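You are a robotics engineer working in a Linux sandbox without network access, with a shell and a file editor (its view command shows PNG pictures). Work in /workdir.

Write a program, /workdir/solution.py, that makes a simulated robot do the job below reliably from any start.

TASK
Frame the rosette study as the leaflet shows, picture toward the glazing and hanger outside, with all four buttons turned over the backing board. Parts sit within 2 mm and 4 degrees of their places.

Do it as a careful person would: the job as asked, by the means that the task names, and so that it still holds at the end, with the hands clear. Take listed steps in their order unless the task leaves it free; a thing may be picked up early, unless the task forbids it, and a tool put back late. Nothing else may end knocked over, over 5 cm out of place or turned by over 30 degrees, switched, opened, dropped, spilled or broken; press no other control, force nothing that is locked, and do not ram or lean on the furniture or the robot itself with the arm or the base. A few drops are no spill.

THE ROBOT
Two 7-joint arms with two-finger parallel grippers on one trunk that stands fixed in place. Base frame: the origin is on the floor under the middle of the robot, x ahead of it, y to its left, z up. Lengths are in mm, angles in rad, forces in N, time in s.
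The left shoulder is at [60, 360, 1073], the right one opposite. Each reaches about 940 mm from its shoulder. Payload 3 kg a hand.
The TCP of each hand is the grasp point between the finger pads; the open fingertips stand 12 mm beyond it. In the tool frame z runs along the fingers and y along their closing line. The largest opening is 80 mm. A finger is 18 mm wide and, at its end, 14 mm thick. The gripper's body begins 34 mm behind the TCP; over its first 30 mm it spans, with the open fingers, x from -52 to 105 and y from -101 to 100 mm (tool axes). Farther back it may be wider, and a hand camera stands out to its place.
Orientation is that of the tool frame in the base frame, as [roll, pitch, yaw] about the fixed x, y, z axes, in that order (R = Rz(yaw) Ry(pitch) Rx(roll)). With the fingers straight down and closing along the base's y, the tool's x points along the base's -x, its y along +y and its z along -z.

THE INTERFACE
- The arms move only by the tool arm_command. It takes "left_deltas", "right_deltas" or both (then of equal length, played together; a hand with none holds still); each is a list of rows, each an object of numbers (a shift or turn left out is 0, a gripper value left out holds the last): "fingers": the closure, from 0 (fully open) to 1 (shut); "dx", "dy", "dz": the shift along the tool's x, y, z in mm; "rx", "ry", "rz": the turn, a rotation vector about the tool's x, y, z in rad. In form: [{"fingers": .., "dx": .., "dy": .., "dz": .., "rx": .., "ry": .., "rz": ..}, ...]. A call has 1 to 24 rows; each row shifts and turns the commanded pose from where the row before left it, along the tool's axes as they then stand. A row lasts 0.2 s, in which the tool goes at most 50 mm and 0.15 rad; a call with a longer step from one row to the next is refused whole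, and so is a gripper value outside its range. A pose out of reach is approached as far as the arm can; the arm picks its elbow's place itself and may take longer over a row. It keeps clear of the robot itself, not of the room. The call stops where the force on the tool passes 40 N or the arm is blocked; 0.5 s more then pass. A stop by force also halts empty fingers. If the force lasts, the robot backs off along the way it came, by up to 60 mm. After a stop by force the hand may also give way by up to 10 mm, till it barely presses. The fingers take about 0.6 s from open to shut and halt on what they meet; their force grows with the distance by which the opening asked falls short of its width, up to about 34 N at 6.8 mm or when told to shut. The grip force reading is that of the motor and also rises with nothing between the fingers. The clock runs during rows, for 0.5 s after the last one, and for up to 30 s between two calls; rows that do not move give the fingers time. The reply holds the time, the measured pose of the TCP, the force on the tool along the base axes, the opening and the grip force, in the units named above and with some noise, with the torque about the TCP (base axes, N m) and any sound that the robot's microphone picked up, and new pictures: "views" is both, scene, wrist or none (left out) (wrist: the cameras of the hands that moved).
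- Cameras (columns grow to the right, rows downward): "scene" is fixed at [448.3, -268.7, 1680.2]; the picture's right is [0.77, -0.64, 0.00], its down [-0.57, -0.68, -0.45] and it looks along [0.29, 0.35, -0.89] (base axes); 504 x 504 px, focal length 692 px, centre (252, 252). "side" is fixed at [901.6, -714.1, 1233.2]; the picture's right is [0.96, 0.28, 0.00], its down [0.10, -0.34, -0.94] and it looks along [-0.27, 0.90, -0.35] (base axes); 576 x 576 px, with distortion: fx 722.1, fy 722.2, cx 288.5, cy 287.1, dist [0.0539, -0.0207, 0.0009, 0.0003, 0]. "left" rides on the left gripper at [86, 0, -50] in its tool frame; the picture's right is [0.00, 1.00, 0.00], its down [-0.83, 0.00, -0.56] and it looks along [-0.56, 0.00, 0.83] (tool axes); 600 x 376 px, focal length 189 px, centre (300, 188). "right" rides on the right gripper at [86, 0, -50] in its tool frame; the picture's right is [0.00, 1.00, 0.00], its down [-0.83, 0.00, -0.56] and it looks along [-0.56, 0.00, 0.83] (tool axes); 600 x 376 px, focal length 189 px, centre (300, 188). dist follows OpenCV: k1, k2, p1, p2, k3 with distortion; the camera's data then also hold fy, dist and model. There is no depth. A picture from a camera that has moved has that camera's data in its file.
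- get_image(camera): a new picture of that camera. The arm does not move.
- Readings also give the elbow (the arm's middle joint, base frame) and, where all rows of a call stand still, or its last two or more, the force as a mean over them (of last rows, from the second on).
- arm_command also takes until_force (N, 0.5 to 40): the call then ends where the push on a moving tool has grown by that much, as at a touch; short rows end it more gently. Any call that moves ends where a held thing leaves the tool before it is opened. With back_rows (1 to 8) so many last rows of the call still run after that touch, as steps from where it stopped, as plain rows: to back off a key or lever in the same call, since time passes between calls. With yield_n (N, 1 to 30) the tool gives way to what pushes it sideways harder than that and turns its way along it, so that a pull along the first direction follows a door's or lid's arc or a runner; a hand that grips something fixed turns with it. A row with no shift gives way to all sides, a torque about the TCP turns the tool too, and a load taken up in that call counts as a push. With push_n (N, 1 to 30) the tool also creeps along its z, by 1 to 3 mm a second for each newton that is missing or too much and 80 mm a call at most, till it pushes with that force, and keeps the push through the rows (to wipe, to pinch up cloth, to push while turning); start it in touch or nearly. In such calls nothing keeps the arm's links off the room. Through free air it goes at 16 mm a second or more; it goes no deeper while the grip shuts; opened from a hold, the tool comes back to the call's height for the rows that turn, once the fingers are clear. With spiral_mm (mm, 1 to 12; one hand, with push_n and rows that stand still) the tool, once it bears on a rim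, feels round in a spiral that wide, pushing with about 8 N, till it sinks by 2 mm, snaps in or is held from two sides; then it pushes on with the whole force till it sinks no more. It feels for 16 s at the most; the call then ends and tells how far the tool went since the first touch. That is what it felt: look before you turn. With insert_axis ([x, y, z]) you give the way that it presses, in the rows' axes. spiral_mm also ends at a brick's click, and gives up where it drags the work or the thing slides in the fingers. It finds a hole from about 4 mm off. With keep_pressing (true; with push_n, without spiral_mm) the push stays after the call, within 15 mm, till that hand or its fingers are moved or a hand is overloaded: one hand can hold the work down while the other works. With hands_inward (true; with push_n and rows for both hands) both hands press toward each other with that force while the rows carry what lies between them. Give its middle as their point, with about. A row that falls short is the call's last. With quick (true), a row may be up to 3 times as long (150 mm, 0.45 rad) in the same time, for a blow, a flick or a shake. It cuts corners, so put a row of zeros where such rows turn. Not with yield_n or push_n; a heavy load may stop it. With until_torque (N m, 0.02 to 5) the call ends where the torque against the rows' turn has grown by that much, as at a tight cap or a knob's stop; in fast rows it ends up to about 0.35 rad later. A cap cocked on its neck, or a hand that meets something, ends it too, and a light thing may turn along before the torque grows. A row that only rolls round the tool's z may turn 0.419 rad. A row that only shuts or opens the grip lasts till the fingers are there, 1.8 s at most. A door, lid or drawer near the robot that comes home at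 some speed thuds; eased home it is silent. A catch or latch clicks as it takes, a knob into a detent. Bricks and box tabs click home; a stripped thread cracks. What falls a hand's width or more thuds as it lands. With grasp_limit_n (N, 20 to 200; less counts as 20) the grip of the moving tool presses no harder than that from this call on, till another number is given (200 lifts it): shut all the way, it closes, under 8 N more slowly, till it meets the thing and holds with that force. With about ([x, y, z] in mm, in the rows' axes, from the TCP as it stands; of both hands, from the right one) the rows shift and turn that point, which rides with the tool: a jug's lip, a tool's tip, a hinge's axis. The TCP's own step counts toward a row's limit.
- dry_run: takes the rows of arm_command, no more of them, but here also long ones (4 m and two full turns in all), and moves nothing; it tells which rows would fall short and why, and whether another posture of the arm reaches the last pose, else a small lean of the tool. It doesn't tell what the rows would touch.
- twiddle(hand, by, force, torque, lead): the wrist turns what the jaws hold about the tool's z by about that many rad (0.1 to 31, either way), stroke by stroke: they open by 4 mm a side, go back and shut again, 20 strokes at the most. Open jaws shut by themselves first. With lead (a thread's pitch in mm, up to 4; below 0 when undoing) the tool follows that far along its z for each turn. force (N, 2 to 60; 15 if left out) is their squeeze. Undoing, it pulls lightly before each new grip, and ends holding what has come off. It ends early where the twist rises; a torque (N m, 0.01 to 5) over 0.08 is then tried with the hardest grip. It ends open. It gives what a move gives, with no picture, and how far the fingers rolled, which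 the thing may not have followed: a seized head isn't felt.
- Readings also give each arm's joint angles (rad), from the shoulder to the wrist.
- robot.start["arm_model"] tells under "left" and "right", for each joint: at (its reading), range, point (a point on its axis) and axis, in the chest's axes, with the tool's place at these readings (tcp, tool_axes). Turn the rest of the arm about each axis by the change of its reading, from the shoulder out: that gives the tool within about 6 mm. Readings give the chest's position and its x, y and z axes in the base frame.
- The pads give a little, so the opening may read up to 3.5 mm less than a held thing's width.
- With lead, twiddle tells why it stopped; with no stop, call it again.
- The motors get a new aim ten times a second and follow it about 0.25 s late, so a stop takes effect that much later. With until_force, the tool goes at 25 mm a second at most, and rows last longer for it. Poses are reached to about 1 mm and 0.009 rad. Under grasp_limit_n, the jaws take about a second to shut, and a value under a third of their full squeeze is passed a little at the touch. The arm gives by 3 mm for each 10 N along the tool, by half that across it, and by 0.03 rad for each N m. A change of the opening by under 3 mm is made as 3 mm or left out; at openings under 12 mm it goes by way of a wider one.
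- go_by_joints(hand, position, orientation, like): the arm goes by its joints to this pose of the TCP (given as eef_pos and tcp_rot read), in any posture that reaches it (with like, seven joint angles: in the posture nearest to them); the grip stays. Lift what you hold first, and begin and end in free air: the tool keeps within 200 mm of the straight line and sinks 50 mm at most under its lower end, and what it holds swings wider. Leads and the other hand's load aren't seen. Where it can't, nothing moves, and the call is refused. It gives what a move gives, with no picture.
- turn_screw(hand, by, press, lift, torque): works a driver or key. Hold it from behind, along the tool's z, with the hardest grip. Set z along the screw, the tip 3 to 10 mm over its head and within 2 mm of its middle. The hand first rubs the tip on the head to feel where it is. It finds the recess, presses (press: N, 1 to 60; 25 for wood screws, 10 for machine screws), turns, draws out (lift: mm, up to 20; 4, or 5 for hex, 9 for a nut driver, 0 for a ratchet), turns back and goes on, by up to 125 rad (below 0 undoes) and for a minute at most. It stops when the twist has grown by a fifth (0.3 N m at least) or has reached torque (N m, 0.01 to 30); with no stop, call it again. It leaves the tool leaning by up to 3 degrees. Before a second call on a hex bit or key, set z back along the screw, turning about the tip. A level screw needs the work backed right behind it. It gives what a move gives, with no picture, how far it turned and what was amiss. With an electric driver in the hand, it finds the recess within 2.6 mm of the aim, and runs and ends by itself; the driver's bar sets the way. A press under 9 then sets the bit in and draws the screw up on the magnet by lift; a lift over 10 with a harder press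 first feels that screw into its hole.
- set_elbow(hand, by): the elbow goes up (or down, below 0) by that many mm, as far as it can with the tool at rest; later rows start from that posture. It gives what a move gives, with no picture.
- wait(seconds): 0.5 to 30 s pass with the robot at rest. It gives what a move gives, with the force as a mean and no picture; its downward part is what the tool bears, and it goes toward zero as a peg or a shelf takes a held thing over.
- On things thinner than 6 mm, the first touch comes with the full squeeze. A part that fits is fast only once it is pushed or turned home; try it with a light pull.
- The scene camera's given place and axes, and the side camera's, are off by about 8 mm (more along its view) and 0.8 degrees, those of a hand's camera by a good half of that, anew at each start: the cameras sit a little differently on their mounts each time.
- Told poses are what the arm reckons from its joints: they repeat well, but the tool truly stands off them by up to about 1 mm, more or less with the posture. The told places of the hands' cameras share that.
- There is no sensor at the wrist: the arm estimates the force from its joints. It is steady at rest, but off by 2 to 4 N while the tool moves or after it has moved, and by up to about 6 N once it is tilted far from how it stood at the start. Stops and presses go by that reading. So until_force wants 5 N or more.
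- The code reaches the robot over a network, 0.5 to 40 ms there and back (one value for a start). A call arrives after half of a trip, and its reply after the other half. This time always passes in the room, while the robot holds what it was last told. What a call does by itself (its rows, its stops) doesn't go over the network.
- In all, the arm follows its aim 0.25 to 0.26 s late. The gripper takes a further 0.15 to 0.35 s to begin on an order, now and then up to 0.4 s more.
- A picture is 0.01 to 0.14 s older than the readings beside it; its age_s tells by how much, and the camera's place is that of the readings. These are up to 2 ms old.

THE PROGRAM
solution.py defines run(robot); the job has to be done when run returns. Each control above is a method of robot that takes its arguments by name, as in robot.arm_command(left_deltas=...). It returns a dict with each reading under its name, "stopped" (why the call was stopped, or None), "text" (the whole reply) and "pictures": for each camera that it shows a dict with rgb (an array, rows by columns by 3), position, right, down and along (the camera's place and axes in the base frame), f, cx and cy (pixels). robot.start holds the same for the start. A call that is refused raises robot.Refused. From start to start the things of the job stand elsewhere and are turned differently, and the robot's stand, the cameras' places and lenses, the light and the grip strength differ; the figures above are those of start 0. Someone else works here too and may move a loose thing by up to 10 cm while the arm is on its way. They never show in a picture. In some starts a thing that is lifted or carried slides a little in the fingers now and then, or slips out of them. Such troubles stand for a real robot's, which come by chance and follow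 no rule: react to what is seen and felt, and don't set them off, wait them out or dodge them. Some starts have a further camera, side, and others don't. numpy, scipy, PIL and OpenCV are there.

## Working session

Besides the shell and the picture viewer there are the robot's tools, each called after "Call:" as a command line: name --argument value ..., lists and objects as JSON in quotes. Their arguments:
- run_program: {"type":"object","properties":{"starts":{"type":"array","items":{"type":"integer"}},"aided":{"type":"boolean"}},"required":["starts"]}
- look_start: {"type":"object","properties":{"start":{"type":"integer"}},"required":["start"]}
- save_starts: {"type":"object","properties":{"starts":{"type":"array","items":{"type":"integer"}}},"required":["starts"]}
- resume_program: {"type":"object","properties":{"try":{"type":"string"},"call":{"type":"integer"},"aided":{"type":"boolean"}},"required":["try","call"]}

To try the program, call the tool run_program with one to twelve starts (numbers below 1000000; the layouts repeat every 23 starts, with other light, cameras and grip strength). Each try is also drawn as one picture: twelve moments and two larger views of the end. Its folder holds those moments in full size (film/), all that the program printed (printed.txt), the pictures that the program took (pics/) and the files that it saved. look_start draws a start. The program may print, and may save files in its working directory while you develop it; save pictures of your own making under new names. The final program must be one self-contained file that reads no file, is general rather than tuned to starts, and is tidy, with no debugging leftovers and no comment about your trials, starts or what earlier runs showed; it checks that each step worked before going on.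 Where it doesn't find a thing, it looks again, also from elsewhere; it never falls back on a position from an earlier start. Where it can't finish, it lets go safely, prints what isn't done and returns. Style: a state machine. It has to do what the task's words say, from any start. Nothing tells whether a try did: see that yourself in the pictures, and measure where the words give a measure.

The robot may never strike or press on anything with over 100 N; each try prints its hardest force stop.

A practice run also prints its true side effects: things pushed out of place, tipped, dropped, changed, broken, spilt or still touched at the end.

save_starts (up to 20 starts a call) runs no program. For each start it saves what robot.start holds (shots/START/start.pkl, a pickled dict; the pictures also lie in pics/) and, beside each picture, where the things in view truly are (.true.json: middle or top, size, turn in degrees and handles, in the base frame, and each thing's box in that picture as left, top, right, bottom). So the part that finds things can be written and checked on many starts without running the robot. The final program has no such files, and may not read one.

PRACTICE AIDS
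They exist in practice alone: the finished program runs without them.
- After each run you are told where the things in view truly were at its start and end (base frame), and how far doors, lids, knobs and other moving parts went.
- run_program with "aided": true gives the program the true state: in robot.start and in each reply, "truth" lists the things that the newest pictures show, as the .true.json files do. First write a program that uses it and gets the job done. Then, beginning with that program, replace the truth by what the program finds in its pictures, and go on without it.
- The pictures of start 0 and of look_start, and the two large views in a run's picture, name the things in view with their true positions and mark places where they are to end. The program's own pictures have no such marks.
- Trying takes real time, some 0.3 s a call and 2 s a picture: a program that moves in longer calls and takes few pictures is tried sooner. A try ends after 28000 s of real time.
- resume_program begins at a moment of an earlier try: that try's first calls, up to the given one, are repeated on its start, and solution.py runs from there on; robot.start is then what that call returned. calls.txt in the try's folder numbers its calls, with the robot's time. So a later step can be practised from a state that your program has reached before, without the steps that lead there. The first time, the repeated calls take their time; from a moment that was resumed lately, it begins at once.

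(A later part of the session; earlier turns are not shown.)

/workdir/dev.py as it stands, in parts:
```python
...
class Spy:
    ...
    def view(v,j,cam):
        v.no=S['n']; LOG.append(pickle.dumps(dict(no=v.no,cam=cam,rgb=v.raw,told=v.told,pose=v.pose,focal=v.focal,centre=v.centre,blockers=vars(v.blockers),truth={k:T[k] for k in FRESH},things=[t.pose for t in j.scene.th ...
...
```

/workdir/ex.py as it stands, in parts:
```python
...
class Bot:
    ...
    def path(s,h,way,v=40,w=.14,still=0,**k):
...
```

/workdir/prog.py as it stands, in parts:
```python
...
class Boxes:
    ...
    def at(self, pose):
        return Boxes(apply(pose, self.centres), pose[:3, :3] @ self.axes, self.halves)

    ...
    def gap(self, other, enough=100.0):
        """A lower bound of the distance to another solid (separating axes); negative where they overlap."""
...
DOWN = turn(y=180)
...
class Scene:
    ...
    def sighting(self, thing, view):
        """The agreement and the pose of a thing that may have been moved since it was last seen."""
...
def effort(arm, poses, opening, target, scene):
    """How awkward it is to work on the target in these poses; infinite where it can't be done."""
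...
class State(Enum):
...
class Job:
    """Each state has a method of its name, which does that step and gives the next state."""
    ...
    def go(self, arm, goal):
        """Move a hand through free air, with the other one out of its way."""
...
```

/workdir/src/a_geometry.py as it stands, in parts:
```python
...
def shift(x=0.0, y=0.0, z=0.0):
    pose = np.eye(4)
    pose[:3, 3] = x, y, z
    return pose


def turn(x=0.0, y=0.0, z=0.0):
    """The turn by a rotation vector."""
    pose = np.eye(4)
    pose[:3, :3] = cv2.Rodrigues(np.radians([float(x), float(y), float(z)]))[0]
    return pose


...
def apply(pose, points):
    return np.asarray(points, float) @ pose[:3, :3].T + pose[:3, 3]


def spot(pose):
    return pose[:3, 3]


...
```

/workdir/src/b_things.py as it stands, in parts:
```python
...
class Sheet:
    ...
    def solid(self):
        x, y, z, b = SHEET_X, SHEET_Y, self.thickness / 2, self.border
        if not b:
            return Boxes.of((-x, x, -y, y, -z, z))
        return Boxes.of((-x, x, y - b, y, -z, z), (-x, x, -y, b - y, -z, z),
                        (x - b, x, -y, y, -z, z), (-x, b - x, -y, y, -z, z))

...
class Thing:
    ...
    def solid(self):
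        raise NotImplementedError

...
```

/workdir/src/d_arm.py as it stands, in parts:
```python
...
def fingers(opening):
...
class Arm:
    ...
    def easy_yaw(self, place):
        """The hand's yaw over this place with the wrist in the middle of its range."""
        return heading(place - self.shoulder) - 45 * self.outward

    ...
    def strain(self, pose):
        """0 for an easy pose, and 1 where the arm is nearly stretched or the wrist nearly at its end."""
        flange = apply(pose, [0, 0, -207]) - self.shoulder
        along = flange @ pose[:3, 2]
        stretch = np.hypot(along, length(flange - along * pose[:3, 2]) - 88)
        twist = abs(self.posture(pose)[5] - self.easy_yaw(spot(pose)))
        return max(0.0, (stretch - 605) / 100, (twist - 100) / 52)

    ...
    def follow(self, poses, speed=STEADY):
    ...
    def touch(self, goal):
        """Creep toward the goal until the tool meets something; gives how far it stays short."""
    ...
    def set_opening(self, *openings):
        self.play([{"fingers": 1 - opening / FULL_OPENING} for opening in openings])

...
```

View /workdir/v/a.jpg

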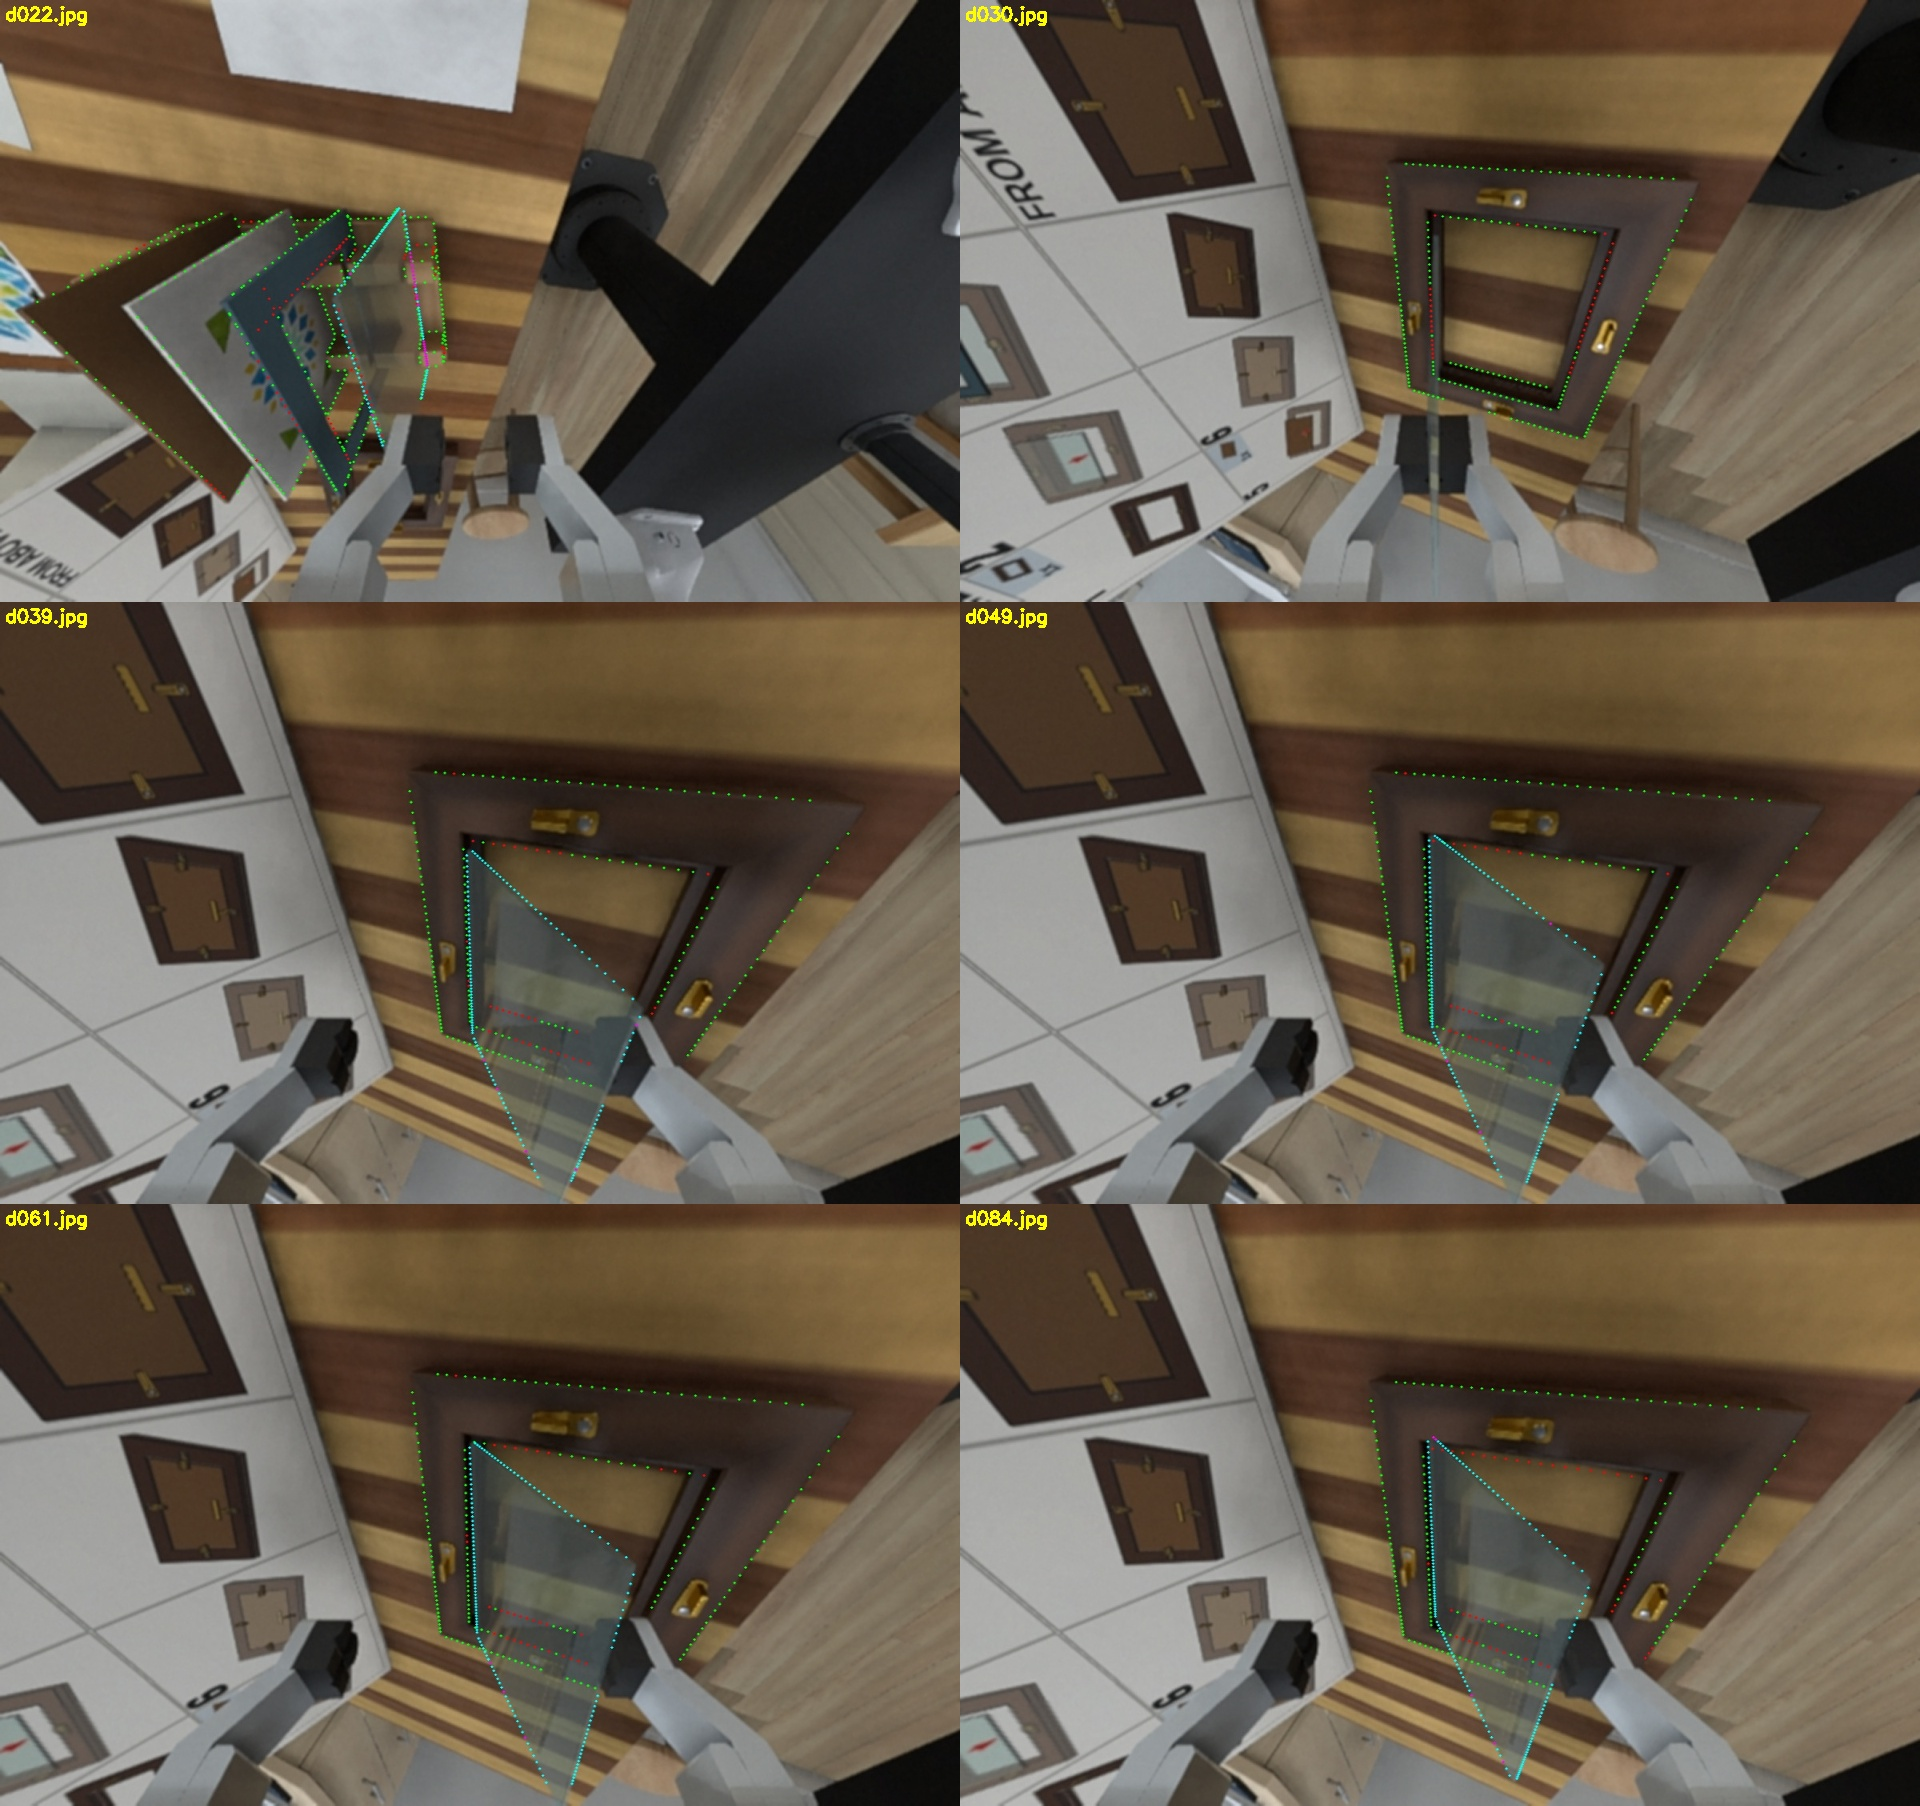

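```bash
cd /workdir && cat > solution.py <<'E'
import sys; sys.path.insert(0,'/workdir')
import dev, numpy as np, itertools
def hook(P,D):
    def pick(j):
        arm=j.plan.arm; rng=np.random.default_rng(1); place=P.spot(j.frame.pose); n=0
        for tw in np.linspace(120,-120,18)*-arm.outward:
            for _ in range(300):
                a=rng.uniform(0,6.28); l=rng.uniform(15,42)
                pose=P.shift(*place+[*rng.uniform(-30,30,2),0])@P.turn(l*np.cos(a),l*np.sin(a))@P.shift(z=rng.uniform(70,150))@P.turn(z=arm.easy_yaw(place)+tw)@P.DOWN@P.shift(x=-rng.uniform(0,60))@P.turn(y=-rng.uniform(0,25))
                if arm.strain(pose)<.6 and pose[2,2]<-.72 and (P.HAND+P.fingers(80)).at(pose).gap(j.scene.solid()+P.TABLE)>25:
                    try: j.go(arm,pose)
                    except P.Trouble: continue
                    j.scene.sighting(j.frame,j.view(arm.side)); break
        pose=j.frame.pose@P.shift(-60,66,12.4); pose=P.shift(*P.spot(pose))@P.turn(z=arm.easy_yaw(place))@P.DOWN
        for sx,sy in ((1,1),(1,-1),(-1,1),(-1,-1)):
            pose=P.shift(*P.apply(j.frame.pose,[60*sx,66*sy,12.4]))@P.turn(z=arm.easy_yaw(place))@P.DOWN
            if P.effort(arm,[pose],0,j.frame,j.scene)<1:
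                j.go(arm,P.shift(z=40)@pose); arm.set_opening(0); arm.follow([P.shift(z=8)@pose]); arm.touch(P.shift(z=-10)@pose); arm.follow([P.shift(z=60)@pose])
        return P.State.FINISH
    P.Job.pick=pick
def run(robot): dev.run(robot,hook)
E
```

```text
(no output)
```

Call:
run_program --starts '[10,19,2]' --aided true

```text
start 10: the program ran to its end; ended at 94 s after 91 calls; force stops 0; side effects: none; picture: runs/010_start10/film.png
truly, at the start (base frame, mm): picture frame middle [487.0, -285.0, 769.0], turned -99.0 degrees; glazing pane middle [428.0, -594.0, 821.0], turned -84.0 degrees; window mount middle [465.0, -590.0, 821.0], turned -84.0 degrees; rosette study middle [499.0, -586.0, 821.0], turned -84.0 degrees; backing board middle [536.0, -582.0, 821.0], turned -84.0 degrees; left turn button middle [491.0, -196.0, 782.0], turned to 0.0 degrees (shut 0.0, open 90.0); framing leaflet middle [714.0, -261.0, 893.0], turned -91.0 degrees; right turn button middle [483.0, -373.0, 782.0], turned to 0.0 degrees (shut 0.0, open 90.0); framing rack middle [487.0, -587.0, 797.0], turned -84.0 degrees; back turn button middle [554.0, -285.0, 782.0], turned to 0.0 degrees (shut 0.0, open 90.0); front turn button middle [421.0, -284.0, 782.0], turned to 0.0 degrees (shut 0.0, open 90.0); brush drawer middle [546.0, -210.0, 648.0], slid to 0.0 (shut 0.0, open 300.0); pencil sketch middle [910.0, 0.0, 760.0], its own corners [[844.0, 90.0, 761.0], [827.0, -74.0, 761.0], [976.0, -90.0, 761.0], [993.0, 74.0, 761.0]], 100% lying open; sketching pencil middle [940.0, -147.0, 764.0], turned 4.0 degrees; blank sheet middle [480.0, -810.0, 760.0], its own corners [[399.0, -733.0, 761.0], [411.0, -898.0, 761.0], [561.0, -887.0, 761.0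], [549.0, -722.0, 761.0]], 100% lying open
truly, at the end (base frame, mm): picture frame middle [487.0, -285.0, 769.0], turned -99.0 degrees; glazing pane middle [428.0, -594.0, 821.0], turned -84.0 degrees; window mount middle [465.0, -590.0, 821.0], turned -84.0 degrees; rosette study middle [499.0, -586.0, 821.0], turned -84.0 degrees; backing board middle [536.0, -582.0, 821.0], turned -84.0 degrees; right turn button middle [483.0, -373.0, 782.0], turned to 0.0 degrees (shut 0.0, open 90.0); back turn button middle [554.0, -285.0, 782.0], turned to 0.0 degrees (shut 0.0, open 90.0); front turn button middle [421.0, -284.0, 782.0], turned to 0.0 degrees (shut 0.0, open 90.0); left turn button middle [491.0, -196.0, 782.0], turned to 0.0 degrees (shut 0.0, open 90.0); framing leaflet middle [714.0, -261.0, 893.0], turned -91.0 degrees; brush drawer middle [546.0, -210.0, 648.0], slid to 0.0 (shut 0.0, open 300.0); framing rack middle [487.0, -587.0, 797.0], turned -84.0 degrees; flower painting middle [793.0, -570.0, 761.0], its own corners [[714.0, -488.0, 762.0], [725.0, -656.0, 763.0], [870.0, -650.0, 762.0], [864.0, -485.0, 762.0]], 100% lying open; kneaded eraser middle [914.0, -391.0, 766.0]; round brush middle [950.0, -256.0, 764.0], turned -2.0 degrees; paper towel middle [720.0, -745.0, 760.0], its own corners [[667.0, -664.0, 761.0], [640.0, -801.0, 760.0], [773.0, -827.0, 760.0], [799.0, -689.0, 761.0]], 100% lying open
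truly, parts that move: left turn button turns from 0 (shut) to 90 (open) degrees: 0 at the start, 0 to 0 on the way, 0 at the end; right turn button turns from 0 (shut) to 90 (open) degrees: 0 at the start, 0 to 0 on the way, 0 at the end; back turn button turns from 0 (shut) to 90 (open) degrees: 0 at the start, 0 to 0 on the way, 0 at the end; front turn button turns from 0 (shut) to 90 (open) degrees: 0 at the start, 0 to 0 on the way, 0 at the end; brush drawer slides from 0 (shut) to 300 (open) mm: 0 at the start, 0 to 0 on the way, 0 at the end

start 19: the program ran to its end; ended at 90 s after 311 calls; force stops 0; side effects: none; picture: runs/010_start19/film.png
truly, at the start (base frame, mm): picture frame middle [442.0, -304.0, 769.0], turned -94.0 degrees; glazing pane middle [381.0, -644.0, 821.0], turned -73.0 degrees; window mount middle [417.0, -633.0, 821.0], turned -73.0 degrees; rosette study middle [450.0, -623.0, 821.0], turned -73.0 degrees; backing board middle [486.0, -613.0, 821.0], turned -73.0 degrees; right turn button middle [447.0, -393.0, 782.0], turned to 0.0 degrees (shut 0.0, open 90.0); framing rack middle [438.0, -627.0, 797.0], turned -73.0 degrees; left turn button middle [438.0, -216.0, 782.0], turned to 0.0 degrees (shut 0.0, open 90.0); front turn button middle [376.0, -310.0, 782.0], turned to 0.0 degrees (shut 0.0, open 90.0); back turn button middle [508.0, -299.0, 782.0], turned to 0.0 degrees (shut 0.0, open 90.0); framing leaflet middle [665.0, -305.0, 893.0], turned -90.0 degrees; flower painting middle [743.0, -620.0, 761.0], its own corners [[664.0, -538.0, 762.0], [675.0, -706.0, 763.0], [820.0, -700.0, 762.0], [814.0, -535.0, 762.0]], 100% lying open; brush drawer middle [496.0, -260.0, 648.0], slid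 to 0.0 (shut 0.0, open 300.0); blank sheet middle [430.0, -860.0, 760.0], its own corners [[349.0, -783.0, 761.0], [361.0, -948.0, 761.0], [511.0, -937.0, 761.0], [499.0, -772.0, 761.0]], 100% lying open
truly, at the end (base frame, mm): picture frame middle [442.0, -304.0, 769.0], turned -94.0 degrees; glazing pane middle [381.0, -644.0, 821.0], turned -73.0 degrees; window mount middle [417.0, -633.0, 821.0], turned -73.0 degrees; rosette study middle [450.0, -623.0, 821.0], turned -73.0 degrees; backing board middle [486.0, -613.0, 821.0], turned -73.0 degrees; front turn button middle [376.0, -310.0, 782.0], turned to 0.0 degrees (shut 0.0, open 90.0); right turn button middle [446.0, -393.0, 782.0], turned to 0.0 degrees (shut 0.0, open 90.0); back turn button middle [508.0, -299.0, 782.0], turned to 0.0 degrees (shut 0.0, open 90.0); left turn button middle [438.0, -216.0, 782.0], turned to 0.0 degrees (shut 0.0, open 90.0); brush drawer middle [496.0, -260.0, 648.0], slid to 0.0 (shut 0.0, open 300.0); framing rack middle [438.0, -627.0, 797.0], turned -73.0 degrees; framing leaflet middle [665.0, -305.0, 893.0], turned -90.0 degrees; flower painting middle [743.0, -620.0, 761.0], its own corners [[664.0, -538.0, 762.0], [675.0, -706.0, 763.0], [820.0, -700.0, 762.0], [814.0, -535.0, 762.0]], 100% lying open
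truly, parts that move: right turn button turns from 0 (shut) to 90 (open) degrees: 0 at the start, 0 to 0 on the way, 0 at the end; left turn button turns from 0 (shut) to 90 (open) degrees: 0 at the start, 0 to 0 on the way, 0 at the end; front turn button turns from 0 (shut) to 90 (open) degrees: 0 at the start, 0 to 0 on the way, 0 at the end; back turn button turns from 0 (shut) to 90 (open) degrees: 0 at the start, 0 to 0 on the way, 0 at the end; brush drawer slides from 0 (shut) to 300 (open) mm: 0 at the start, 0 to 0 on the way, 0 at the end

start 2: the program ran to its end; ended at 20 s after 16 calls; force stops 0; side effects: none; picture: runs/010_start2/film.png
truly, at the start (base frame, mm): picture frame middle [572.0, 40.0, 769.0], turned -60.0 degrees; glazing pane middle [774.0, -221.0, 821.0], turned -11.0 degrees; window mount middle [781.0, -184.0, 821.0], turned -11.0 degrees; rosette study middle [788.0, -150.0, 821.0], turned -11.0 degrees; backing board middle [795.0, -114.0, 821.0], turned -11.0 degrees; left turn button middle [519.0, 111.0, 782.0], turned to 0.0 degrees (shut 0.0, open 90.0); back turn button middle [624.0, 82.0, 782.0], turned to 0.0 degrees (shut 0.0, open 90.0); front turn button middle [519.0, -1.0, 782.0], turned to 0.0 degrees (shut 0.0, open 90.0); framing leaflet middle [721.0, 219.0, 893.0], turned -45.0 degrees; right turn button middle [624.0, -31.0, 782.0], turned to 0.0 degrees (shut 0.0, open 90.0); brush drawer middle [570.0, 131.0, 648.0], slid to 0.0 (shut 0.0, open 300.0); framing rack middle [785.0, -162.0, 797.0], turned -11.0 degrees
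truly, at the end (base frame, mm): picture frame middle [572.0, 40.0, 769.0], turned -60.0 degrees; glazing pane middle [774.0, -221.0, 821.0], turned -11.0 degrees; window mount middle [781.0, -184.0, 821.0], turned -11.0 degrees; rosette study middle [788.0, -150.0, 821.0], turned -11.0 degrees; backing board middle [795.0, -114.0, 821.0], turned -11.0 degrees; front turn button middle [519.0, -1.0, 782.0], turned to 0.0 degrees (shut 0.0, open 90.0); back turn button middle [624.0, 82.0, 782.0], turned to 0.0 degrees (shut 0.0, open 90.0); left turn button middle [519.0, 111.0, 782.0], turned to 0.0 degrees (shut 0.0, open 90.0); right turn button middle [624.0, -31.0, 782.0], turned to 0.0 degrees (shut 0.0, open 90.0); framing leaflet middle [721.0, 219.0, 893.0], turned -45.0 degrees; brush drawer middle [570.0, 131.0, 648.0], slid to 0.0 (shut 0.0, open 300.0); framing rack middle [785.0, -162.0, 797.0], turned -11.0 degrees; small watercolour block cover middle [388.0, 869.0, 872.0], turned to -0.0 degrees (shut 0.0, open 180.0); small watercolour block middle [389.0, 870.0, 865.0], turned -53.0 degrees
truly, parts that move: left turn button turns from 0 (shut) to 90 (open) degrees: 0 at the start, 0 to 0 on the way, 0 at the end; back turn button turns from 0 (shut) to 90 (open) degrees: 0 at the start, 0 to 0 on the way, 0 at the end; front turn button turns from 0 (shut) to 90 (open) degrees: 0 at the start, 0 to 0 on the way, 0 at the end; right turn button turns from 0 (shut) to 90 (open) degrees: 0 at the start, 0 to 0 on the way, 0 at the end; brush drawer slides from 0 (shut) to 300 (open) mm: 0 at the start, 0 to 0 on the way, 0 at the end; small watercolour block cover turns from 0 (shut) to 180 (open) degrees: -0 at the start, -0 to -0 on the way, -0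 at the end
calibrate: the picture frame isn't in sight
```

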